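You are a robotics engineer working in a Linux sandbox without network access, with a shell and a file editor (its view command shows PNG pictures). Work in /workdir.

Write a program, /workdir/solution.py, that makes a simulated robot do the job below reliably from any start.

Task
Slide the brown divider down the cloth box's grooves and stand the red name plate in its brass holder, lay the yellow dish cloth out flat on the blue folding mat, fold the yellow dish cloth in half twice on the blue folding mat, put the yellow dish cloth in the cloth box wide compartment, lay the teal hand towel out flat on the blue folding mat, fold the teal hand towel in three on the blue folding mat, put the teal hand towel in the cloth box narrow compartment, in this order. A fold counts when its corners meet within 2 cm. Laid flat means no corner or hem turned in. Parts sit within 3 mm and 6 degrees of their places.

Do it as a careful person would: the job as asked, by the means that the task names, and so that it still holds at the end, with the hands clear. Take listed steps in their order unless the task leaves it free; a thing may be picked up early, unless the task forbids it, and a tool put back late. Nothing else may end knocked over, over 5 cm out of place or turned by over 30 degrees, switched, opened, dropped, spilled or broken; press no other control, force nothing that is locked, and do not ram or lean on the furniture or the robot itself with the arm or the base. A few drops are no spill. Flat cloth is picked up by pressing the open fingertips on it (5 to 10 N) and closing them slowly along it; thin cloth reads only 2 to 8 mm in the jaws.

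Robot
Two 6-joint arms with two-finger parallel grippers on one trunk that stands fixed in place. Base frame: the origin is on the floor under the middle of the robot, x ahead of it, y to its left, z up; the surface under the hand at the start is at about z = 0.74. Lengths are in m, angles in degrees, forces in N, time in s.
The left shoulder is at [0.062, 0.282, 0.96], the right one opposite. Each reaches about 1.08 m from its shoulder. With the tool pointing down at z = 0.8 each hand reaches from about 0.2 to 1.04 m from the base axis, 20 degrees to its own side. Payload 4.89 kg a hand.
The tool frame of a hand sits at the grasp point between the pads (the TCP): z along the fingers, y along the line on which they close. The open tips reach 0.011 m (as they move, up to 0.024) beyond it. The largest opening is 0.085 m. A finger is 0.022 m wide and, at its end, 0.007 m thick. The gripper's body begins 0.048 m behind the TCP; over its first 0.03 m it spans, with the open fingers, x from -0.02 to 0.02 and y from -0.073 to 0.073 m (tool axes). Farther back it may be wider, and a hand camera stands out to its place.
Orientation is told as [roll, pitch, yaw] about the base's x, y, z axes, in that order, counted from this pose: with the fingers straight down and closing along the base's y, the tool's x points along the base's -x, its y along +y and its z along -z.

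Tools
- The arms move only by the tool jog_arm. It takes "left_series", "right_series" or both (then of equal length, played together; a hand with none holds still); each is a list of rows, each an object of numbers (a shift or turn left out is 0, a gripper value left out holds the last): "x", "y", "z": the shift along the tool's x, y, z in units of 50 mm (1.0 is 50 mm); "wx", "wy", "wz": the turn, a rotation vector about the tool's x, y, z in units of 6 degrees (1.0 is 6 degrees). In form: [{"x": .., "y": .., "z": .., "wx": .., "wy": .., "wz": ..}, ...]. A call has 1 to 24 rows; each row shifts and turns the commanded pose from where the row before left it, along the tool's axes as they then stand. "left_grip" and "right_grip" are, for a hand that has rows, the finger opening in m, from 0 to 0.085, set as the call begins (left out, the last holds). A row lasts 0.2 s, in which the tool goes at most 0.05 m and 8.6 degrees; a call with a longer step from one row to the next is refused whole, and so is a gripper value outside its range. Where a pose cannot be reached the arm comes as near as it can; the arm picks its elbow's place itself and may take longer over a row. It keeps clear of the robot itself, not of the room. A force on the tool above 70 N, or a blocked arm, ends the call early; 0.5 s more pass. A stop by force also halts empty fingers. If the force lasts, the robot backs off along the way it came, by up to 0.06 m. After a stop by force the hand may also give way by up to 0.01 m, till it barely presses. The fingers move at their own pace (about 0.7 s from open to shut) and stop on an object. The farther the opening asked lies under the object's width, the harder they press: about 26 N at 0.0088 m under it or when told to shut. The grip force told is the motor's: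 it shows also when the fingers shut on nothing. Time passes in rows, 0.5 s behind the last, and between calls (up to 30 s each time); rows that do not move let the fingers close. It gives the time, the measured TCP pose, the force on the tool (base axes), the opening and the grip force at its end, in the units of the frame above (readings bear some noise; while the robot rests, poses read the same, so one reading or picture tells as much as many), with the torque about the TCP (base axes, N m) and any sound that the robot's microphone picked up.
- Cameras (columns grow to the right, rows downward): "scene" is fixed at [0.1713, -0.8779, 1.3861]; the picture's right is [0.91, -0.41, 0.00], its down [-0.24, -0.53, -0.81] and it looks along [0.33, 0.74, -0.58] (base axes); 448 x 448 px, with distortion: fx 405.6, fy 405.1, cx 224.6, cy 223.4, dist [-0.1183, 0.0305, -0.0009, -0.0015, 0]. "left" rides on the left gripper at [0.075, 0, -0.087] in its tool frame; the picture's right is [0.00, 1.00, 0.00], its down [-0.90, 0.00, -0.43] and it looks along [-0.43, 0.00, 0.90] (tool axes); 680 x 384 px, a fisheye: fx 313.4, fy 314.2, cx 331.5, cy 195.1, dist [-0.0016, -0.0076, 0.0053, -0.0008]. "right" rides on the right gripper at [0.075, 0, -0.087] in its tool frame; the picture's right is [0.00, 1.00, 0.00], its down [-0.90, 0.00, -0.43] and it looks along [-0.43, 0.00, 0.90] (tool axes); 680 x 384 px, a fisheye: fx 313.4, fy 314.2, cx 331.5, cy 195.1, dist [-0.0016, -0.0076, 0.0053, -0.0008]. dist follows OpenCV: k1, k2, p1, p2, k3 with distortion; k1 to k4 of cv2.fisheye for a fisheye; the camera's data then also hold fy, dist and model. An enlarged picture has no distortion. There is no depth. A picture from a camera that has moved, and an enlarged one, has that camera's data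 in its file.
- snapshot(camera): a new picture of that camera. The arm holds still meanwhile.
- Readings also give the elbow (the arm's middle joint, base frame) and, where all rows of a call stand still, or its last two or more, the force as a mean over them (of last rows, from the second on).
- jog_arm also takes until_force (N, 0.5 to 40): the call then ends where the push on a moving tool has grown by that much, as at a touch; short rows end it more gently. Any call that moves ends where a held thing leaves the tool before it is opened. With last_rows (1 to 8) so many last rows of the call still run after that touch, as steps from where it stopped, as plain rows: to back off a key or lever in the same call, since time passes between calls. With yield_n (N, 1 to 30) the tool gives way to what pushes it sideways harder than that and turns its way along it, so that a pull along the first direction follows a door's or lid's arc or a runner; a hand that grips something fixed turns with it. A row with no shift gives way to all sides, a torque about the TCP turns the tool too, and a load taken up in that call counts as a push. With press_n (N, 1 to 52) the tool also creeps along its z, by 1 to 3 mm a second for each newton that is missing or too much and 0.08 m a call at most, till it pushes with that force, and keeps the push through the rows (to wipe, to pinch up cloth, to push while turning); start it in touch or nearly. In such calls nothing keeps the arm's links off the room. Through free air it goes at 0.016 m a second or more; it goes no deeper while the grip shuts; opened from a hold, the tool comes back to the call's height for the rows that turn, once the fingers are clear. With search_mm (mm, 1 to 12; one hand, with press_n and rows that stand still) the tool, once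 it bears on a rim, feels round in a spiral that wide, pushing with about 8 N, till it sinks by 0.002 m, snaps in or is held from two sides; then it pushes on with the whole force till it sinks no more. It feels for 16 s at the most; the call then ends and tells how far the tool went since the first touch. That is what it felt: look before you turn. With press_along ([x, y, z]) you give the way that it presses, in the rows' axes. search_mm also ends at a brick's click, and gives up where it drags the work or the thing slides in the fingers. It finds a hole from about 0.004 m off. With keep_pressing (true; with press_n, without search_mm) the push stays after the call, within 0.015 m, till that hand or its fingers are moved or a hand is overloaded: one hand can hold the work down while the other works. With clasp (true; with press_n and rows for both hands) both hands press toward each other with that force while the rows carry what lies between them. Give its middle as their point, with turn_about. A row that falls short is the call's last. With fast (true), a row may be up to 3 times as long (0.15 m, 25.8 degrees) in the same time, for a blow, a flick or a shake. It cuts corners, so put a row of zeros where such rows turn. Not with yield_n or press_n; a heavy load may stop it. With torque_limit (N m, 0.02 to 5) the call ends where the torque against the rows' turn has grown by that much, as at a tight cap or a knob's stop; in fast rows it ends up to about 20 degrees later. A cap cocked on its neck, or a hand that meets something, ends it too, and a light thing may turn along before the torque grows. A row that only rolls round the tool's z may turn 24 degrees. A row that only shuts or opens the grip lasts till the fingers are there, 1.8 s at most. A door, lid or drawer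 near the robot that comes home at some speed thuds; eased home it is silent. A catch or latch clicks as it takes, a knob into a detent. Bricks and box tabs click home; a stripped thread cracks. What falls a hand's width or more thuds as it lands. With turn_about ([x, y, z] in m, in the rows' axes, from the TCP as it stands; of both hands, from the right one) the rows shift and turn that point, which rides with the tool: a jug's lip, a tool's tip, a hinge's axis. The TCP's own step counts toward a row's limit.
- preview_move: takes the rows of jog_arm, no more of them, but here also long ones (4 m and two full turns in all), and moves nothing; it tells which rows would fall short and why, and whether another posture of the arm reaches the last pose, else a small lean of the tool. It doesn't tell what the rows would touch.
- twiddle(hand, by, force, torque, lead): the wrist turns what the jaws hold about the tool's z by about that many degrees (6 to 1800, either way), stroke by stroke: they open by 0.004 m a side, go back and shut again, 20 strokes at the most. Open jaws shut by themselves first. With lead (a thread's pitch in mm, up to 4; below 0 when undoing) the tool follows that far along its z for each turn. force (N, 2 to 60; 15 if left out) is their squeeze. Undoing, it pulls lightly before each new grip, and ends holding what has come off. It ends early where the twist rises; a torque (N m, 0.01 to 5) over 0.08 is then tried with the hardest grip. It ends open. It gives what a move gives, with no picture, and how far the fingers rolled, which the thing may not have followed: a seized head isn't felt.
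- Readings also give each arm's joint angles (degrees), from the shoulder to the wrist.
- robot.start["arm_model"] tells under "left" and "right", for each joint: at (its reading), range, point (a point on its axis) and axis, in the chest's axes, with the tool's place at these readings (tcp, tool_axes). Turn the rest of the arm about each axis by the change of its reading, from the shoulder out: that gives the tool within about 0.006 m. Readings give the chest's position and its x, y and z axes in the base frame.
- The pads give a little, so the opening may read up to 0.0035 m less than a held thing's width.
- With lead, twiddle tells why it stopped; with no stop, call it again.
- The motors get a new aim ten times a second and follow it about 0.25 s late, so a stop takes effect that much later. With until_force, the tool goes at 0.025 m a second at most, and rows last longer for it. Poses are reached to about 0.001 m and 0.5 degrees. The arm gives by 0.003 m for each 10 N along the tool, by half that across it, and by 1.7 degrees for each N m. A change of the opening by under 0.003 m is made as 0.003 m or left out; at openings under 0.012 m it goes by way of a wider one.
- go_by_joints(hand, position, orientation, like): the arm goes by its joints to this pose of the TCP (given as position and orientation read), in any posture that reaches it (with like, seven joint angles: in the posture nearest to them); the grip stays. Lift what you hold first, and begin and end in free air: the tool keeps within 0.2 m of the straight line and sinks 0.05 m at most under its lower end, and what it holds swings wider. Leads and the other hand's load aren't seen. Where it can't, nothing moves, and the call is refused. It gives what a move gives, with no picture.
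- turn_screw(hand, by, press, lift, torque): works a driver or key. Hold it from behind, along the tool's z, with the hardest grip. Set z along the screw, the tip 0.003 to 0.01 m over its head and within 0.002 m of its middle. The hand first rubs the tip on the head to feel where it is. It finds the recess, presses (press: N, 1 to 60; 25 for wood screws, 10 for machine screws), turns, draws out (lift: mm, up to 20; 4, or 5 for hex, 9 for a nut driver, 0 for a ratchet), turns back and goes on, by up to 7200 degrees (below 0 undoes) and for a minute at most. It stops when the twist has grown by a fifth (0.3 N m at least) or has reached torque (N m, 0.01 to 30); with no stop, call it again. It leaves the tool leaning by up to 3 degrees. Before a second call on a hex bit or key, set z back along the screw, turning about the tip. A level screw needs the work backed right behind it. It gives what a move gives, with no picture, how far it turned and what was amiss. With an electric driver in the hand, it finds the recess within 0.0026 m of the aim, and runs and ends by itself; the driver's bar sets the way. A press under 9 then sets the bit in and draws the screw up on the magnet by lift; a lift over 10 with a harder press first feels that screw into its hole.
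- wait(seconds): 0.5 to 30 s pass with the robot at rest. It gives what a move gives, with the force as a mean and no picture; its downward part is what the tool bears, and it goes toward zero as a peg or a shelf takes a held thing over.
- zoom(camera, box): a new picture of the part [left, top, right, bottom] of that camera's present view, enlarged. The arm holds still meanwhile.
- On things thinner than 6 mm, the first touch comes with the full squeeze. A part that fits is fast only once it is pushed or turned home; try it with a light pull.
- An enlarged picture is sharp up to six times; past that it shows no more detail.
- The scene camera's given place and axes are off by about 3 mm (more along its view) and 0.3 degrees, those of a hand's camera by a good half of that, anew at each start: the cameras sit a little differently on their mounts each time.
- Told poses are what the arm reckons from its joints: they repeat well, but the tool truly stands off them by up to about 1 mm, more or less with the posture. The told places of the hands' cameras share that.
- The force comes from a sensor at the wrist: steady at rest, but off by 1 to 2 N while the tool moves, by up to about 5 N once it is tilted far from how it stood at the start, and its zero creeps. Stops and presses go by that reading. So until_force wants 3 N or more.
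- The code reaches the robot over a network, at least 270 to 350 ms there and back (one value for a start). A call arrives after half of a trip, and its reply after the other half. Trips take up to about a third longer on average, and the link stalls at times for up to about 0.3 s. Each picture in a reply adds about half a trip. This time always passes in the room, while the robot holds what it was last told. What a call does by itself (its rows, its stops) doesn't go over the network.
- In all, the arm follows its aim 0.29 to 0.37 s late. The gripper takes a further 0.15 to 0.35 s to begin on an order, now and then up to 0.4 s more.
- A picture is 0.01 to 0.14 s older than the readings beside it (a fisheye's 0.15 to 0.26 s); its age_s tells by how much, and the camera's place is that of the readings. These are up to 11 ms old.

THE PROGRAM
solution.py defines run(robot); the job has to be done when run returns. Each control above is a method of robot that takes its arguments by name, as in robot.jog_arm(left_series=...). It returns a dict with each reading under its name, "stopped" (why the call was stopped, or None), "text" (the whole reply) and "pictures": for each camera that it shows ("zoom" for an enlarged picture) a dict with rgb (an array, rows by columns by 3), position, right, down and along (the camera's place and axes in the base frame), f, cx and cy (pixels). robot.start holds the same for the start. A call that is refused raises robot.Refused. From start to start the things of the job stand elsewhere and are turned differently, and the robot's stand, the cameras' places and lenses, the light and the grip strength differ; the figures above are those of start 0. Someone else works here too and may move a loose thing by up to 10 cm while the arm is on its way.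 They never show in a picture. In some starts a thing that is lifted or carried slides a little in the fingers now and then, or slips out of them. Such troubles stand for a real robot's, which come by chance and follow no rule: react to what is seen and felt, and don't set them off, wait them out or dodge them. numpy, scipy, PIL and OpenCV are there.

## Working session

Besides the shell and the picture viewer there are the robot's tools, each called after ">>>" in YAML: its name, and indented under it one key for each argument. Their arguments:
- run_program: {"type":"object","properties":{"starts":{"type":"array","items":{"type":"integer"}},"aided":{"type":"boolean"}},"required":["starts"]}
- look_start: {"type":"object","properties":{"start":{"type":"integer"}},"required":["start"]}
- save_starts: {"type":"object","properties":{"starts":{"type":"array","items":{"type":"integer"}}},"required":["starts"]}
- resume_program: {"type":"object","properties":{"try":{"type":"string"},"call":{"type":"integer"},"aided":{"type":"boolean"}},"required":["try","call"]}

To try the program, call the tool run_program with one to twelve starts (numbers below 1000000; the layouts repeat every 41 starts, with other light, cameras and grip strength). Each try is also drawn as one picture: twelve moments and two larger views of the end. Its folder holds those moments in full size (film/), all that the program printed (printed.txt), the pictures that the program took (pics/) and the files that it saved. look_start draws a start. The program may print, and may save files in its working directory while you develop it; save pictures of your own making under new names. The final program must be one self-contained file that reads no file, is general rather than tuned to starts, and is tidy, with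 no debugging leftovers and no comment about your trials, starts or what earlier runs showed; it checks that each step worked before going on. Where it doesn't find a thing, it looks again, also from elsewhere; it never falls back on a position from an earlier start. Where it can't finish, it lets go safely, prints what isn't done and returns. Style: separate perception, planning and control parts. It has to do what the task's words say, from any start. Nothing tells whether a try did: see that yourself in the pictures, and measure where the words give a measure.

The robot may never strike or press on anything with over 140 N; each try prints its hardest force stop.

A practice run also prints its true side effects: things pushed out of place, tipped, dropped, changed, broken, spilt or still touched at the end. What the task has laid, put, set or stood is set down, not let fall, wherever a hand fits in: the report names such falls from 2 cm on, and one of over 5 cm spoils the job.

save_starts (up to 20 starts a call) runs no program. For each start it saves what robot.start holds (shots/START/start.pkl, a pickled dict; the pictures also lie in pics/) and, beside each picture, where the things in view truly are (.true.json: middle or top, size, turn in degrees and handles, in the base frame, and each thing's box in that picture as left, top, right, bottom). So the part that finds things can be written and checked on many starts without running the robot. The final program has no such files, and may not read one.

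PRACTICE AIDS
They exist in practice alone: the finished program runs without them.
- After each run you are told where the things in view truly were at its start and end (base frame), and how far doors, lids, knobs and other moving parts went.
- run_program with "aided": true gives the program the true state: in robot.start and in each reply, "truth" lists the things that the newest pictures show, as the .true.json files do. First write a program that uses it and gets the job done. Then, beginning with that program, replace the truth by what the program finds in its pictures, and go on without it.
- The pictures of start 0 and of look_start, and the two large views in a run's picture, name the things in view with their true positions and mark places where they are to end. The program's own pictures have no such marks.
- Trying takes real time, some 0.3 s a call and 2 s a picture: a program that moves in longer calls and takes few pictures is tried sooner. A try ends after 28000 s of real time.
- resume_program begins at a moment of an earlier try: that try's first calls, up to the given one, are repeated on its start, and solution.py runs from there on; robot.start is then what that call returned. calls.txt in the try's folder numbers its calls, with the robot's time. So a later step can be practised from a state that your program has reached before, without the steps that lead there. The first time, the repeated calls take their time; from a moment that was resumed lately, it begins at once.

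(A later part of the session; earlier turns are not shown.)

View /tmp/m2.png

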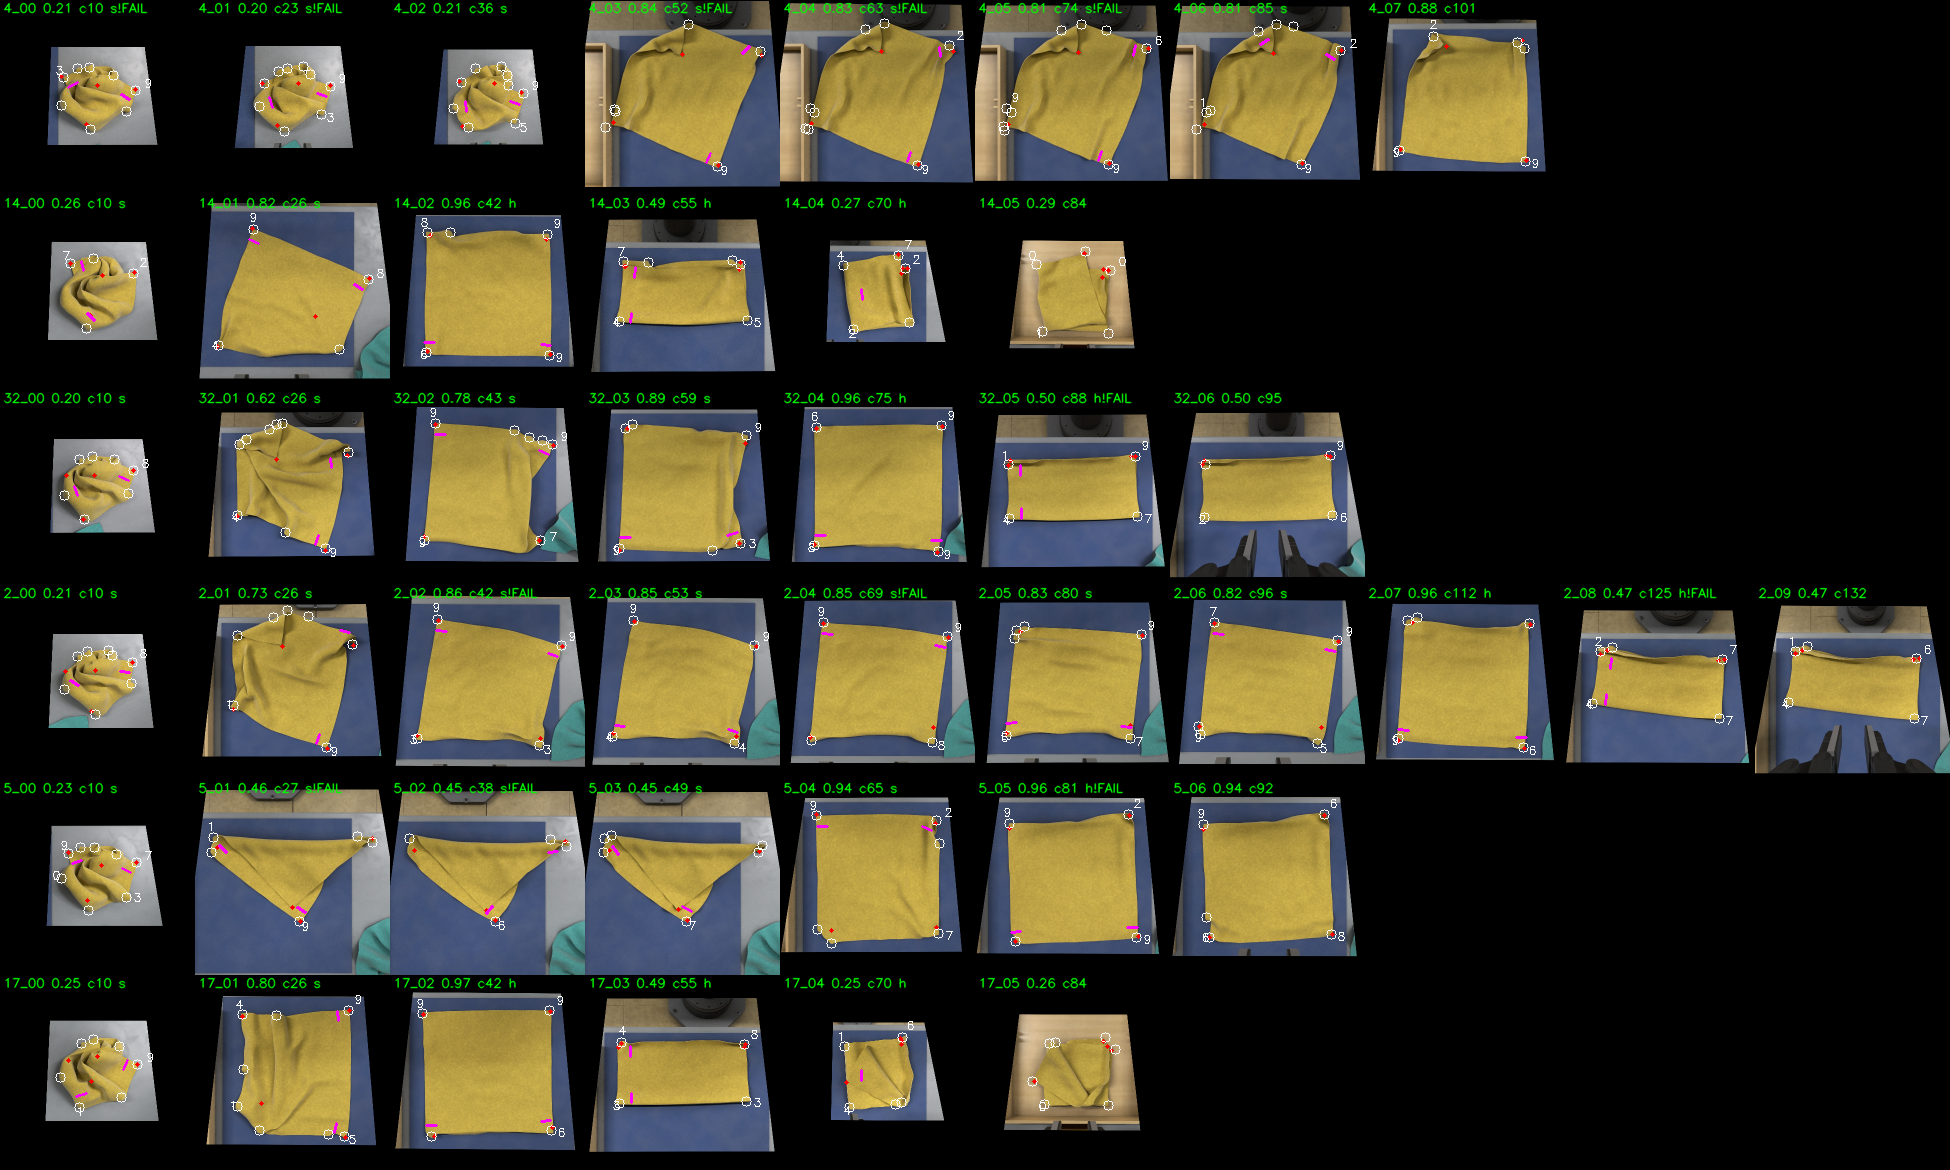

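View /tmp/m.png

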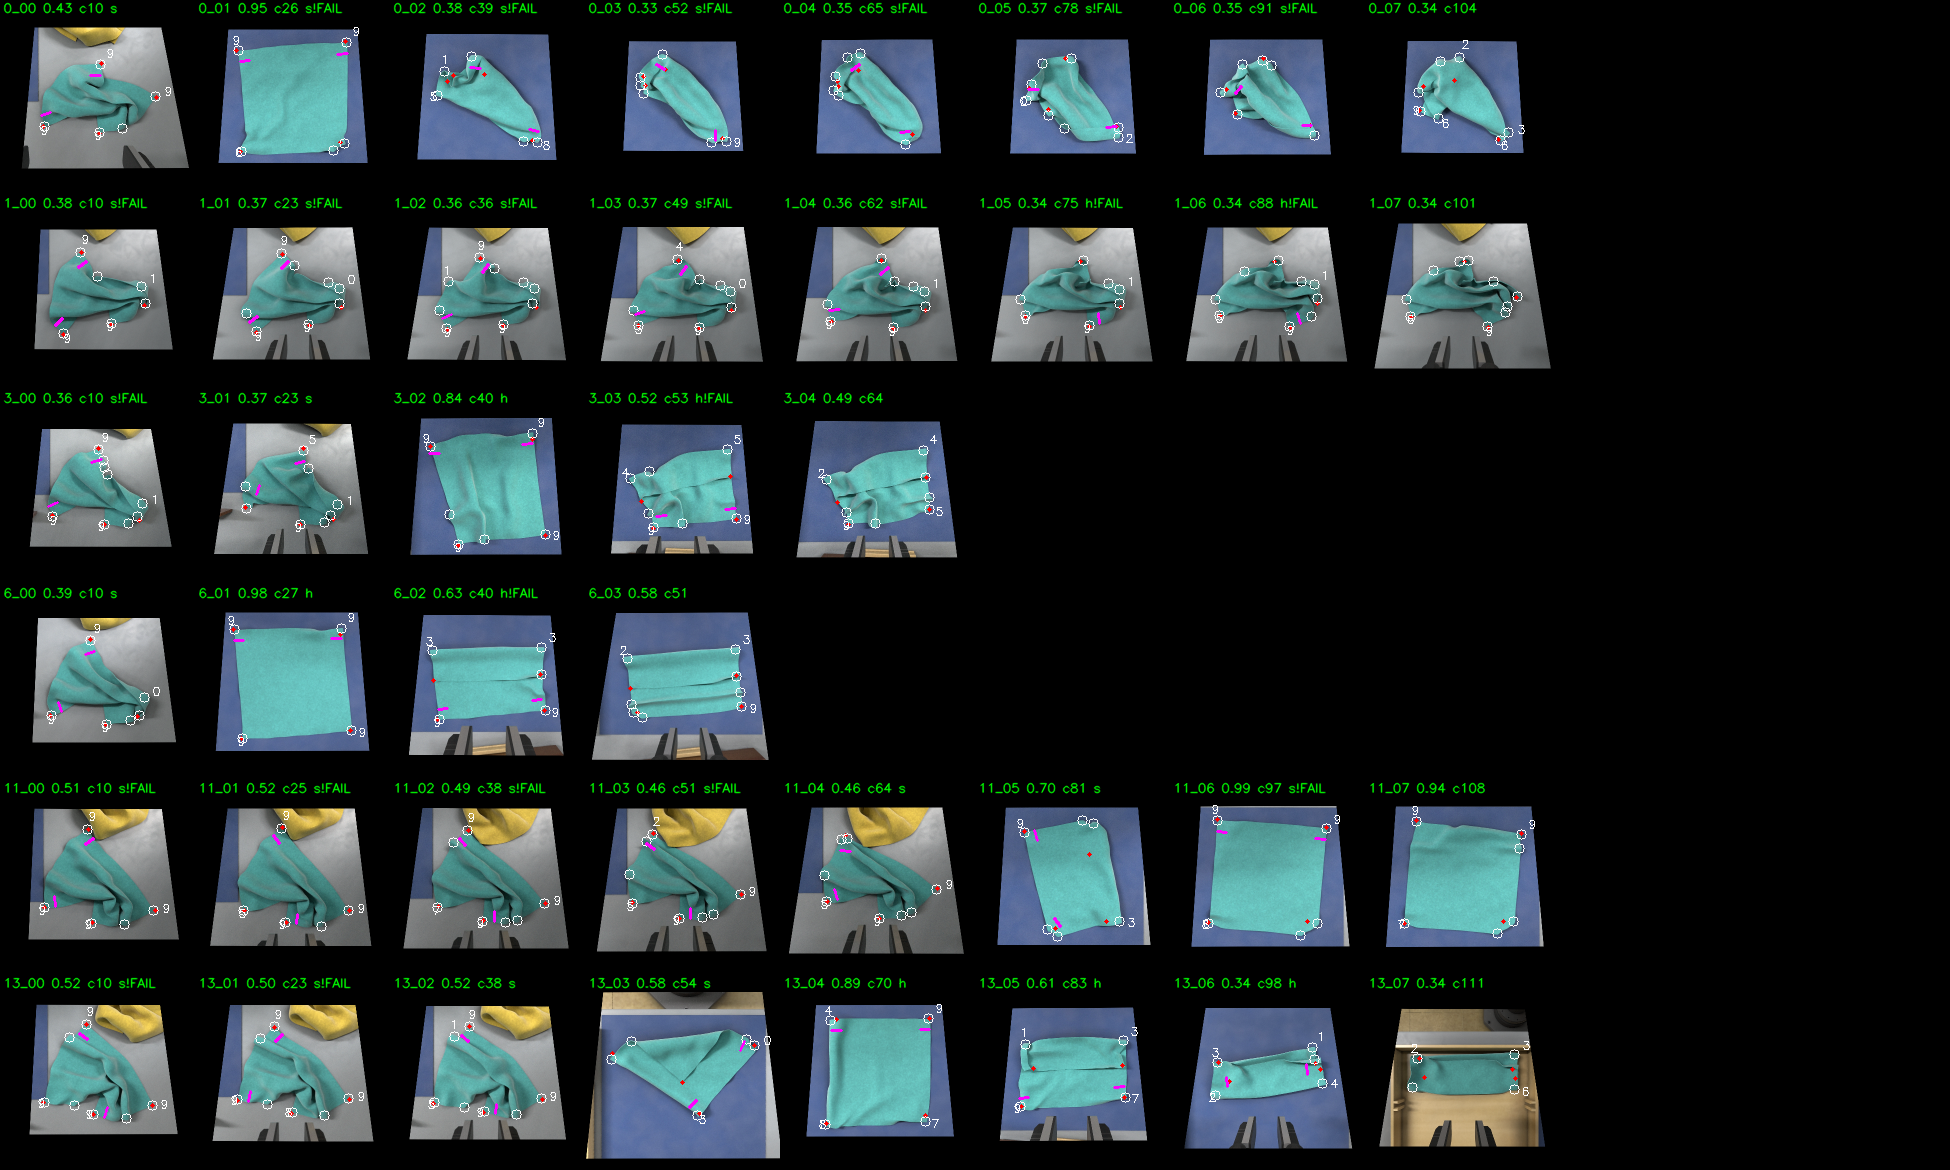

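```bash
cd /workdir && ls src dev && wc -l src/* && cat src/00_head.py src/10_camera.py src/12_mat.py
```

```text
dev:
base.py
build.sh
cam.py
e1.py
e2.py
e3.py
e4.py
hook.py
lab.py
lib.py
log.py
looks.py
mont.py
rec.py
t2.py
t3.py
t4.py
t5.py
t6.py
t7.py
t8.py
t9.py
t_flat.py
tab.py

src:
00_head.py
10_camera.py
12_mat.py
16_cloth.py
20_plan_arm.py
26_plan_cloth.py
30_control.py
32_cloth_hands.py
42_job_cloth.py
  155 src/00_head.py
  104 src/10_camera.py
   29 src/12_mat.py
  199 src/16_cloth.py
  169 src/20_plan_arm.py
  201 src/26_plan_cloth.py
  115 src/30_control.py
   58 src/32_cloth_hands.py
   95 src/42_job_cloth.py
 1125 total
"""Fit the cloth box with its divider and name plate, then flatten, fold and stow two cloths.

Parts: geometry, perception (pictures -> things), planning (things -> poses),
control (poses -> robot calls) and the job, which looks, acts and checks.
Lengths are in metres, angles in degrees, all in the base frame.
"""
from dataclasses import dataclass, field, replace
from itertools import combinations, product

import cv2
import numpy as np
from scipy import ndimage
from scipy.optimize import least_squares
from scipy.spatial.transform import Rotation

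HANDS = ("left", "right")
SIDE = {"left": 1.0, "right": -1.0}
OTHER = {"left": "right", "right": "left"}

TABLE_Z = 0.740
MAT_Z = TABLE_Z + 0.002
BOX_FLOOR_Z = TABLE_Z + 0.006
TIP_REACH = 0.024                     # shut fingertips beyond the TCP
FINGER_HALF_WIDTH = 0.011
WIDE_OPEN = 0.085
CAMERA_MOUNT = np.array([0.075, 0.0, -0.087])
CAMERA_TILT = 25.5
CAMERA_CLEAR_ROWS = 232               # picture rows that the fingers never cover


class StepFailed(Exception):
    """A step of the job could not be finished."""


# =============================================================================
# Geometry
# =============================================================================

TOOL_DOWN = np.diag([-1.0, 1.0, -1.0])


def unit(v):
    v = np.asarray(v, float)
    return v / max(np.linalg.norm(v), 1e-9)


def distance(a, b):
    return float(np.linalg.norm(np.subtract(a, b)))


def direction(degrees):
    return np.array([np.cos(np.radians(degrees)), np.sin(np.radians(degrees))])


def bearing(v):
    return float(np.degrees(np.arctan2(v[1], v[0])))


def left_of(v):
    return np.array([-v[1], v[0]])


def wrap(angle, around=0.0, period=360.0):
    return (angle - around + period / 2) % period + around - period / 2


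def at_height(xy, z):
    xy = np.asarray(xy, float)[..., :2]
    return np.concatenate([xy, np.full(xy.shape[:-1] + (1,), z)], axis=-1)


def ramp(value, zero, one):
    """0 at `zero`, 1 at `one`, linear in between."""
    return float(np.clip((value - zero) / (one - zero), 0.0, 1.0))


def crossing(first, second):
    """Where two lines, each a point and a direction, meet."""
    normals = np.array([left_of(first[1]), left_of(second[1])])
    return np.linalg.lstsq(normals, [normals[0] @ first[0], normals[1] @ second[0]], rcond=None)[0]


def leaning(lean):
    """The rotation that tips the vertical toward the level vector `lean` (degrees)."""
    return cv2.Rodrigues(np.radians([-lean[1], lean[0], 0.0]))[0]


@dataclass
class Pose:
    """A hand's pose: where its shut fingertips are, where its camera faces, how its wrist leans."""
    tip: np.ndarray
    yaw: float
    lean: np.ndarray = field(default_factory=lambda: np.zeros(2))
    opening: float = 0.0

    @classmethod
    def from_tool(cls, tcp, axes):
        up = -axes[:, 2]
        lean = unit(up[:2]) * np.degrees(np.arccos(np.clip(up[2], -1, 1)))
        upright = leaning(lean).T @ axes @ TOOL_DOWN
        return cls(tcp + TIP_REACH * axes[:, 2], bearing(upright[:, 0]), lean)

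    @property
    def axes(self):
        return leaning(self.lean) @ cv2.Rodrigues(np.radians([0.0, 0.0, self.yaw]))[0] @ TOOL_DOWN

    @property
    def tcp(self):
        return self.tip - TIP_REACH * self.axes[:, 2]

    def shifted(self, xy=(0.0, 0.0), z=0.0):
        return replace(self, tip=self.tip + [xy[0], xy[1], z])

    def at(self, z):
        return replace(self, tip=at_height(self.tip, z))

    def toward(self, other, share):
        return Pose(self.tip + share * (other.tip - self.tip),
                    self.yaw + share * (other.yaw - self.yaw),
                    self.lean + share * (other.lean - self.lean), other.opening)


@dataclass
class Rect:
    """A level rectangle; size[0] runs along `yaw`."""
    centre: np.ndarray
    size: np.ndarray
    yaw: float

    @classmethod
    def around(cls, points):
        """The smallest rectangle round the points, its first axis nearest to the base's x."""
        centre, size, angle = cv2.minAreaRect(np.float32(points))
        yaw = wrap(angle, period=90.0)
        swapped = round((angle - yaw) / 90.0) % 2
        return cls(np.array(centre), np.array(size[::-1] if swapped else size), yaw)

    @property
    def axes(self):
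        return np.array([direction(self.yaw), direction(self.yaw + 90.0)])

    def world(self, local):
        return self.centre + np.asarray(local, float) @ self.axes

    def local(self, world):
        return (np.asarray(world, float)[..., :2] - self.centre) @ self.axes.T

    def corners(self, margin=0.0):
        """Counter-clockwise, from the near right one."""
        return self.world(np.array([[-1, -1], [1, -1], [1, 1], [-1, 1]]) * (self.size / 2 + margin))

    def overhang(self, points):
        """How far each point lies outside (negative: inside)."""
        return np.max(np.abs(self.local(points)) - self.size / 2, axis=-1)


# =============================================================================
# Perception: cameras and colours
# =============================================================================

MAT_CHROMA = np.array([-0.18, 0.35])  # log(R/G), log(B/G) under neutral light


class Picture:
    """A hand camera's picture with its calibration and the colour cast to take off it."""

    def __init__(self, data, cast=(0.0, 0.0)):
        self.data = data
        self.position = np.asarray(data["position"], float)
        self.axes = np.array([data["right"], data["down"], data["along"]], float)
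        self.focal = np.array([data["f"], data.get("fy", data["f"])])
        self.middle = np.array([data["cx"], data["cy"]])
        self.fisheye = data.get("model") == "fisheye"
        gain = np.exp([-cast[0], 0.0, -cast[1]])
        self.rgb = ((np.asarray(data["rgb"]) + 2.0) * gain).astype(np.float32)

    def project(self, points):
        seen = (np.asarray(points, float) - self.position) @ self.axes.T
        if self.fisheye:
            radius = np.hypot(seen[..., 0], seen[..., 1]) + 1e-12
            angle = np.arctan2(radius, seen[..., 2])
            scale = angle * np.polyval([*self.data["dist"][::-1], 1.0], angle ** 2) / radius
        else:
            scale = 1.0 / np.maximum(seen[..., 2], 1e-6)
        return self.middle + self.focal * seen[..., :2] * scale[..., None]

    def sample(self, points):
        """The colours at a 2-D array of points; zero where the picture does not show them."""
        pixels = self.project(points).astype(np.float32)
        return cv2.remap(self.rgb, pixels[..., 0], pixels[..., 1], cv2.INTER_LINEAR)


class Raster:
    """A metric grid on a level plane: rows along x, columns along y."""

    def __init__(self, points, step, margin=0.0):
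        points = np.asarray(points, float)[:, :2]
        self.origin, self.step = points.min(axis=0) - margin, step
        self.shape = tuple(np.ceil((np.ptp(points, axis=0) + 2 * margin) / step).astype(int))
        self.xy = self.origin + step * np.stack(np.indices(self.shape), axis=-1)

    def view(self, picture, z):
        return picture.sample(at_height(self.xy, z))

    def read(self, image, xy):
        cells = (np.asarray(xy, float) - self.origin) / self.step
        return ndimage.map_coordinates(np.float32(image), np.moveaxis(cells, -1, 0), order=1, mode="nearest")

    def disc(self, diameter):
        width = 2 * int(round(diameter / self.step / 2)) + 1
        return cv2.getStructuringElement(cv2.MORPH_ELLIPSE, (width, width))

    def blob(self, mask, thinnest, least_area):
        """The largest patch of the mask that is nowhere too thin, holes filled; or None."""
        mask = cv2.morphologyEx(np.uint8(mask), cv2.MORPH_OPEN, self.disc(thinnest))
        count, labels, stats, _ = cv2.connectedComponentsWithStats(mask)
        areas = stats[1:, cv2.CC_STAT_AREA] * self.step ** 2
        if count < 2 or areas.max() < least_area:
            return None
        return ndimage.binary_fill_holes(labels == 1 + areas.argmax())

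    def outline(self, mask, spacing=0.001):
        """The mask's border, counter-clockwise in even steps."""
        borders, _ = cv2.findContours(np.uint8(mask), cv2.RETR_EXTERNAL, cv2.CHAIN_APPROX_NONE)
        ring = self.origin + self.step * max(borders, key=len)[:, 0, ::-1]
        if cv2.contourArea(np.float32(ring), oriented=True) < 0:
            ring = ring[::-1]
        ring = ndimage.gaussian_filter1d(ring, 1.0, axis=0, mode="wrap")
        ring = np.vstack([ring, ring[:1]])
        run = np.r_[0.0, np.cumsum(np.linalg.norm(np.diff(ring, axis=0), axis=1))]
        marks = np.arange(0.0, run[-1], spacing)
        return np.column_stack([np.interp(marks, run, ring[:, k]) for k in (0, 1)])


def chroma(rgb, blur=1.0):
    """log(R/G) and log(B/G): colour without brightness."""
    logs = np.log((cv2.GaussianBlur(rgb, (0, 0), blur) if blur else rgb) + 0.5)
    return logs[..., 0] - logs[..., 1], logs[..., 2] - logs[..., 1]


def is_blue(red, blue):
    return (blue > 0.18) & (red < -0.03) & (red > -0.45)


def is_yellow(red, blue):
    return (blue < -0.42) & (red < 0.1 - 0.25 * blue)


def is_yellowish(red, blue):
    return (blue < -0.22) & (red < 0.15 - 0.25 * blue)


def is_teal(red, blue):
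    return (red < -0.35) & (blue < 0.1)


def is_tealish(red, blue):
    return (red < -0.2 - 0.5 * np.maximum(blue, 0.0)) & (blue < 0.14)


# =============================================================================
# Perception: the mat
# =============================================================================

TABLE_AREA = np.array([[0.2, -0.85], [1.15, 0.75]])


def find_mat(pictures):
    """The mat as a Rect, from the picture that shows most of it; or None."""
    raster = Raster(TABLE_AREA, 0.002)
    blobs = [raster.blob(is_blue(*chroma(raster.view(p, MAT_Z))), 0.008, 0.06) for p in pictures]
    blobs = [b for b in blobs if b is not None]
    if not blobs:
        return None
    blob = max(blobs, key=np.sum)
    mat = Rect.around(raster.xy[blob])
    return mat if blob.sum() * raster.step ** 2 > 0.85 * mat.size.prod() else None


def colour_cast(picture, mat):
    """What the camera adds to the chroma, told from the mat's blue."""
    raster = Raster(mat.corners(-0.03), 0.004)
    red, blue = chroma(raster.view(picture, MAT_Z))
    seen = is_blue(red, blue)
    if seen.sum() < 200:
        return np.zeros(2)
    return np.array([np.median(red[seen]), np.median(blue[seen])]) - MAT_CHROMA
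```

```bash
cd /workdir && cat src/16_cloth.py src/20_plan_arm.py
```

```text
# =============================================================================
# Perception: cloth
# =============================================================================

@dataclass(frozen=True)
class Cloth:
    name: str
    size: tuple
    sure_colour: object
    edge_colour: object


DISH_CLOTH = Cloth("yellow dish cloth", (0.285, 0.285), is_yellow, is_yellowish)
HAND_TOWEL = Cloth("teal hand towel", (0.24, 0.225), is_teal, is_tealish)


def cloth_mask(cloth, raster, image):
    """Where the cloth is in a top view; or None."""
    colours = chroma(image)
    sure = cv2.morphologyEx(np.uint8(cloth.sure_colour(*colours)), cv2.MORPH_CLOSE, raster.disc(0.003))
    core = raster.blob(sure, 0.008, 0.002)
    if core is None:
        return None
    near = cv2.dilate(np.uint8(core), raster.disc(0.014)) > 0
    return raster.blob(core | (near & cloth.edge_colour(*colours)), 0.0015, 0.002)


def weave(image, mask):
    """The cloth's fine pattern at even contrast, zero off the cloth."""
    inside = np.float32(cv2.erode(np.uint8(mask), np.ones((5, 5), np.uint8)))

    def smooth(values, sigma):
        return cv2.GaussianBlur(values * inside, (0, 0), sigma) / (cv2.GaussianBlur(inside, (0, 0), sigma) + 1e-4)

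    shade = np.log(image.sum(axis=2) + 10.0)
    detail = smooth(shade, 0.9) - smooth(shade, 3.0)
    return inside * detail / np.sqrt(smooth(detail ** 2, 3.0) + 1e-7)


def height_map(raster, pictures, images, masks, z):
    """The cloth's height over the plane z at each cell of the first view, by a plane sweep."""
    weaves = [weave(image, mask) for image, mask in zip(images, masks)]
    heights = np.arange(-0.006, 0.062, 0.001)
    eye = pictures[0].position
    agreement = []
    for height in heights:
        total, squares = weaves[0].copy(), weaves[0] ** 2
        for picture, pattern in zip(pictures[1:], weaves[1:]):
            other = picture.position
            shrink, grow = 1 - height / (eye[2] - z), 1 / (1 - height / (other[2] - z))
            corner = other[:2] + (eye[:2] + (raster.origin - eye[:2]) * shrink - other[:2]) * grow
            row, column = (corner - raster.origin) / raster.step
            warp = np.array([[shrink * grow, 0, column], [0, shrink * grow, row]])
            moved = cv2.warpAffine(pattern, warp, raster.shape[::-1], flags=cv2.INTER_CUBIC | cv2.WARP_INVERSE_MAP)
            total += moved
            squares += moved ** 2
        agreement.append(cv2.GaussianBlur(total ** 2 - squares, (0, 0), 0.003 / raster.step))
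    best = cv2.medianBlur(np.uint8(np.argmax(agreement, axis=0)), 7)
    return np.where(masks[0], heights[best], 0.0)


@dataclass
class Vertex:
    """A point where the cloth's outline turns outward."""
    index: int                # along the outline
    point: np.ndarray
    legs: tuple               # the outline's directions from it, ahead and back
    angle: float
    blunt: float              # how far the tip is rounded off
    height: float             # of the cloth just behind it
    bend: float               # how far its legs are from straight

    @property
    def inward(self):
        return unit(self.legs[0] + self.legs[1])

    @property
    def cornerness(self):
        """How much this looks like one of the cloth's own corners, lying free."""
        square = ramp(abs(self.angle - 90.0), 22.0, 8.0) * ramp(self.blunt, 0.004, 0.002)
        return square * (0.35 + 0.65 * ramp(self.height, 0.016, 0.007))


class ClothShape:
    """A cloth as it lies: outline, heights and the vertices of the outline."""

    def __init__(self, raster, mask, heights, eye, z):
        self.raster, self.mask, self.heights = raster, mask, heights
        self.seen = raster.outline(mask)
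        ahead = np.roll(self.seen, -4, axis=0) - np.roll(self.seen, 4, axis=0)
        self.inward = left_of(ahead.T).T / np.linalg.norm(ahead, axis=1, keepdims=True).clip(1e-9)
        rim = raster.read(heights, self.seen + 0.005 * self.inward)
        self.rim = ndimage.median_filter(rim, 11, mode="wrap")
        parallax = 1 - ndimage.gaussian_filter1d(self.rim.clip(0), 4, mode="wrap") / (eye[2] - z)
        self.outline = eye[:2] + (self.seen - eye[:2]) * parallax[:, None]
        self.area = cv2.contourArea(np.float32(self.outline))
        self.centre = raster.xy[mask].mean(axis=0)
        self.bounds = Rect.around(self.outline)
        self.turn = self._turning(10)
        peaks = (self.turn == ndimage.maximum_filter1d(self.turn, 25, mode="wrap")) & (self.turn > 28.0)
        self.vertices = [self._vertex(index) for index in np.flatnonzero(peaks)]

    def _turning(self, span):
        """Degrees by which the outline turns at each point, outward vertices positive."""
        before = self.seen - np.roll(self.seen, span, axis=0)
        after = np.roll(self.seen, -span, axis=0) - self.seen
        return np.degrees(np.arctan2(np.sum(left_of(before.T).T * after, axis=1), np.sum(before * after, axis=1)))

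    def _vertex(self, index):
        legs, bend = [], 0.0
        for way in (1, -1):
            points = self.seen.take(index + way * np.arange(4, 24), axis=0, mode="wrap")
            middle = points.mean(axis=0)
            along = unit(points[10:].mean(axis=0) - points[:10].mean(axis=0))
            bend = max(bend, np.abs((points - middle) @ left_of(along)).max())
            legs.append((middle, along))
        (_, ahead), (_, back) = legs
        apex = crossing(*legs)
        behind = self.mask & (np.linalg.norm(self.raster.xy - self.seen[index], axis=-1) < 0.03)
        return Vertex(index, self.outline[index], (ahead, back), abs(wrap(bearing(back) - bearing(ahead))),
                      float(np.linalg.norm(self.seen - apex, axis=1).min()),
                      float(np.percentile(self.heights[behind], 70)), bend)

    def edge_end(self, vertex, way):
        """Steps from a vertex to where the outline next kinks, in or out."""
        turn = self.turn.take(vertex.index + way * np.arange(len(self.seen) // 2), mode="wrap")
        kinks = np.flatnonzero((turn[15:] > 28.0) | (turn[15:] < -22.0)) + 15
        if not len(kinks):
            return len(turn)
        return int(kinks[0] + np.argmax(np.sign(turn[kinks[0]]) * turn[kinks[0]:kinks[0] + 14]))


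class Sheet:
    """The four straight sides that best fit an outline. Side k runs from corner k to corner k + 1."""

    def __init__(self, outline):
        self.outline = outline
        bounds = Rect.around(outline)
        self.corners = bounds.corners()
        for _ in range(2):
            lines = [self._line(side, 0.4 * bounds.size.min()) for side in range(4)]
            self.corners = np.array([crossing(lines[k - 1], lines[k]) for k in range(4)])
        self.centre = self.corners.mean(axis=0)
        self.lengths = np.linalg.norm(np.roll(self.corners, -1, axis=0) - self.corners, axis=1)

    def ends(self, side):
        return self.corners[side % 4], self.corners[(side + 1) % 4]

    def inward(self, side):
        start, end = self.ends(side)
        return left_of(unit(end - start))

    def side_facing(self, way):
        return min(range(4), key=lambda side: self.inward(side) @ way)

    def _line(self, side, band):
        start, end = self.ends(side)
        share = (self.outline - start) @ (end - start) / max(distance(start, end) ** 2, 1e-9)
        points = self.outline[(np.abs(share - 0.5) < 0.42) & ((self.outline - start) @ self.inward(side) < band)]
        if len(points) < 5:
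            return start, end - start
        line = cv2.fitLine(np.float32(1000 * points), cv2.DIST_HUBER, 0, 0.01, 0.001).ravel()
        return line[2:] / 1000.0, line[:2]

    def missing(self, points):
        """How far each point lies outside the cloth."""
        border = np.float32(self.outline)
        return np.array([-cv2.pointPolygonTest(border, tuple(map(float, point)), True) for point in points])

    @property
    def corner_dents(self):
        return self.missing(self.corners)

    @property
    def side_dents(self):
        return np.array([self.missing(np.linspace(*self.ends(side), 31)[3:-3]).max() for side in range(4)])


def measure_cloth(cloth, pictures, region, z):
    """The ClothShape in a region seen from several places; or None if a view lacks it."""
    coarse = Raster(region, 0.002)
    found = cloth_mask(cloth, coarse, coarse.view(pictures[0], z))
    if found is None:
        return None
    raster = Raster(coarse.xy[found], 0.0007, margin=0.025)
    images = [raster.view(picture, z) for picture in pictures]
    masks = [cloth_mask(cloth, raster, image) for image in images]
    if any(mask is None for mask in masks):
        return None
    return ClothShape(raster, masks[0], height_map(raster, pictures, images, masks, z), pictures[0].position, z)


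def spot_cloth(cloth, picture, mat):
    """The rough outline of a cloth anywhere on the table; or None."""
    raster = Raster(mat.world([[-mat.size[0] / 2 - 0.01, -0.6], [0.42, 0.58]]), 0.002)
    mask = cloth_mask(cloth, raster, raster.view(picture, MAT_Z + 0.005))
    return None if mask is None else raster.outline(mask, 0.005)


# =============================================================================
# Planning: reach, clearance and viewpoints
# =============================================================================

ARM_BASE = {"left": np.array([0.06, 0.42, 0.96]), "right": np.array([0.06, -0.42, 0.96])}
UPPER_ARM, FOREARM = 0.425, 0.392
WRIST_ACROSS, WRIST_AHEAD, WRIST_TO_TCP = 0.127, 0.100, 0.242
WRIST_RANGE, MOST_FIRST_LEAN = 168.0, 13.0
HAND_CLEARANCE, ROOM_CLEARANCE = 0.022, 0.003


def arm_plane(hand, pose):
    """The bearing of the arm's plane, and the distance and height of the forearm's end in it."""
    fingers = pose.axes[:, 2]
    wrist = pose.tip - (TIP_REACH + WRIST_TO_TCP) * fingers - ARM_BASE[hand]
    span = max(np.hypot(wrist[0], wrist[1]), 1.01 * WRIST_ACROSS)
    azimuth = bearing(wrist) + SIDE[hand] * np.degrees(np.arcsin(WRIST_ACROSS / span))
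    ahead = unit([-fingers[2], fingers[:2] @ direction(azimuth)])
    return azimuth, np.array([np.sqrt(span ** 2 - WRIST_ACROSS ** 2), wrist[2]]) - WRIST_AHEAD * ahead


def spare_reach(hand, pose):
    """How much farther the arm could stretch at this pose."""
    return UPPER_ARM + FOREARM - np.linalg.norm(arm_plane(hand, pose)[1])


def within_reach(hand, pose, spare=0.015):
    """The pose, leaning toward the shoulder as far as the arm needs."""
    home = unit((ARM_BASE[hand] - pose.tip)[:2])
    for _ in range(50):
        if spare_reach(hand, pose) >= spare:
            break
        pose = replace(pose, lean=pose.lean + home)
    return pose


@dataclass
class Obstacle:
    footprint: Rect
    top: float


def hand_spheres(hand, pose):
    """Centres and radii of spheres that cover the fingers, gripper, camera, wrist and forearm."""
    half = pose.opening / 2
    parts = [(0, 0, z, 0.041) for z in (-0.095, -0.135, -0.175, -0.22, -0.262)] + [(0.081, 0, -0.1, 0.03)]
    for side in (1, -1):
        parts += [(0, side * (half + 0.002), 0.015, 0.009), (0, side * (half + 0.004), -0.004, 0.012),
                  (0, side * (half + 0.02), -0.027, 0.016), (0, side * (0.046 + 0.2 * half), -0.061, 0.019)]
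    parts = np.array(parts)
    azimuth, end = arm_plane(hand, pose)
    length = np.linalg.norm(end)
    along = (length ** 2 + UPPER_ARM ** 2 - FOREARM ** 2) / (2 * length)
    elbow = along * unit(end) + np.sqrt(max(UPPER_ARM ** 2 - along ** 2, 0.0)) * left_of(unit(end))
    elbow, end = (ARM_BASE[hand] + at_height(point[0] * direction(azimuth), point[1]) for point in (elbow, end))
    bend = end + at_height(WRIST_ACROSS * direction(azimuth - 90.0 * SIDE[hand]), 0.0)
    wrist = pose.tcp - WRIST_TO_TCP * pose.axes[:, 2]
    links = np.vstack([(wrist + bend) / 2, np.linspace(1.15 * bend - 0.15 * end, end, 3), np.linspace(end, elbow, 6)[1:]])
    return (np.vstack([pose.tcp + parts[:, :3] @ pose.axes.T, links]),
            np.r_[parts[:, 3], np.full(len(links) - 1, 0.043), 0.06])


def hand_gap(poses):
    """The free space between the two hands."""
    if len(poses) < 2:
        return np.inf
    (first, first_radii), (second, second_radii) = (hand_spheres(h, p) for h, p in poses.items())
    return np.min(np.linalg.norm(first[:, None] - second, axis=2) - first_radii[:, None] - second_radii)


def room_gap(hand, pose, obstacles):
    """The free space between a hand and the nearest obstacle."""
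    centres, radii = hand_spheres(hand, pose)
    gap = np.inf
    for obstacle in obstacles:
        outside = np.column_stack([np.abs(obstacle.footprint.local(centres)) - obstacle.footprint.size / 2,
                                   centres[:, 2] - obstacle.top])
        gap = min(gap, np.min(np.linalg.norm(outside.clip(0), axis=1) - radii))
    return gap


def ways_to_follow(hand, track, obstacles):
    """The track as the hand can follow it: with the camera on either side, where that is possible."""
    track = [within_reach(hand, pose, spare=0.008) for pose in track]
    azimuths = [arm_plane(hand, pose)[0] for pose in track]
    if any(spare_reach(hand, pose) < 0.0 for pose in track):
        return []
    ways = [[replace(pose, yaw=pose.yaw + turn) for pose in track] for turn in np.arange(-540.0, 541.0, 180.0)]
    return [way for way in ways
            if all(abs(pose.yaw - azimuth) < WRIST_RANGE for pose, azimuth in zip(way, azimuths))
            and all(room_gap(hand, pose, obstacles) >= ROOM_CLEARANCE for pose in way)]


def assign_hands(tracks, obstacles):
    """Give each of one or two tracks of poses a hand, the wrists leaning apart as far as they must.

    Returns the waypoints, each {hand: Pose} in the tracks' order; or None if the hands have no room.
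    """
    apart = [unit((first.tip - last.tip)[:2]) for first, last in zip(tracks[0], tracks[-1])]
    options = []
    for hands in (HANDS, HANDS[::-1]):
        if any(SIDE[hands[0]] * way[1] < -0.35 for way in apart):
            continue
        for lean in (0.0, 6.0, 12.0, 18.0) if len(tracks) == 2 else (0.0,):
            ways = [ways_to_follow(hand, [replace(p, lean=p.lean + sign * lean * a) for p, a in zip(track, apart)], obstacles)
                    for hand, track, sign in zip(hands, tracks, (1, -1))]
            for choice in product(*ways):
                path = [dict(zip(hands, poses)) for poses in zip(*choice)]
                gap = min(hand_gap(poses) for poses in path)
                tilts = [[distance(p.lean, q.lean) for p, q in zip(way, track)] for way, track in zip(choice, tracks)]
                turn = sum(abs(way[0].yaw) for way in choice)
                if gap >= HAND_CLEARANCE and max(tilt[0] for tilt in tilts) <= MOST_FIRST_LEAN:
                    options.append((sum(3 * tilt[0] + max(tilt) for tilt in tilts) - 100 * min(gap, 0.06) + turn / 200, path))
            if options and options[-1][0] < 4 * lean:
                break
    return min(options, key=lambda option: option[0])[1] if options else None


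def route(starts, goals, clear, obstacles):
    """Waypoints from starts to goals, the fingertips above `clear` and the hands apart on the way."""
    def raised(poses, aside=(0.0, 0.0)):
        poses = {hand: pose.at(max(pose.tip[2], clear)) for hand, pose in poses.items()}
        for hand, way in zip(HANDS, aside):
            if way:
                poses[hand] = replace(poses[hand].shifted((0.0, SIDE[hand] * way)), lean=np.zeros(2))
        return {hand: within_reach(hand, pose, spare=0.004) for hand, pose in poses.items()}

    def margin(poses):
        return min(hand_gap(poses) - HAND_CLEARANCE, *(room_gap(h, p, obstacles) - 0.01 for h, p in poses.items()))

    enough = min(0.005, margin(raised(starts)) - 0.003, margin(raised(goals)) - 0.003)
    options = []
    for aside in ((0.0, 0.0), (0.04, 0.04), (0.0, 0.12), (0.09, 0.09), (0.0, 0.24), (0.15, 0.15), (-0.06, 0.1)):
        stages = [raised(starts), raised(starts, aside), raised(goals, aside), raised(goals)]
        least = min(margin({hand: first[hand].toward(second[hand], share) for hand in HANDS})
                    for first, second, count in zip(stages, stages[1:], (3, 12, 3))
                    for share in np.linspace(0, 1, count))
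        options.append((least, stages + [goals]))
        if least >= enough:
            break
    return max(options, key=lambda option: option[0])[1]


def viewpoint(eye, target, yaw=0.0):
    """The pose that puts the camera at `eye`, the target's row amid those clear of the fingers."""
    ahead = direction(yaw)
    sight = np.degrees(np.arctan2((target - eye)[:2] @ ahead, eye[2] - target[2]))
    pose = Pose(np.zeros(3), yaw, ahead * (CAMERA_TILT - 14.5 - sight))
    return replace(pose, tip=eye + pose.axes @ ([0.0, 0.0, TIP_REACH] - CAMERA_MOUNT))


def stereo_viewpoints(hand, region, z):
    """Three camera places over a region, not in one line, as near to overhead as the arm reaches."""
    target = at_height((region.min(axis=0) + region.max(axis=0)) / 2, z)
    height = float(np.clip(1.32 * np.ptp(region[:, 0]), 0.27, 0.54))
    eye = target + [0.0, 0.0, height]
    offsets = 0.2 * height * np.array([[0, 0, 0], [-0.3, SIDE[hand], 0], [-1, 0.1 * SIDE[hand], 0]])
    home = at_height(unit((ARM_BASE[hand] - eye)[:2]), 0.0)
    for _ in range(60):
        if spare_reach(hand, viewpoint(eye, target)) >= 0.015:
            break
        eye = eye + 0.01 * home
    return [viewpoint(eye + offset, target) for offset in offsets]


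def parking_pose(hand, mat):
    return Pose(at_height(mat.world([-0.2, 0.3 * SIDE[hand]]), TABLE_Z + 0.26), 0.0)
```

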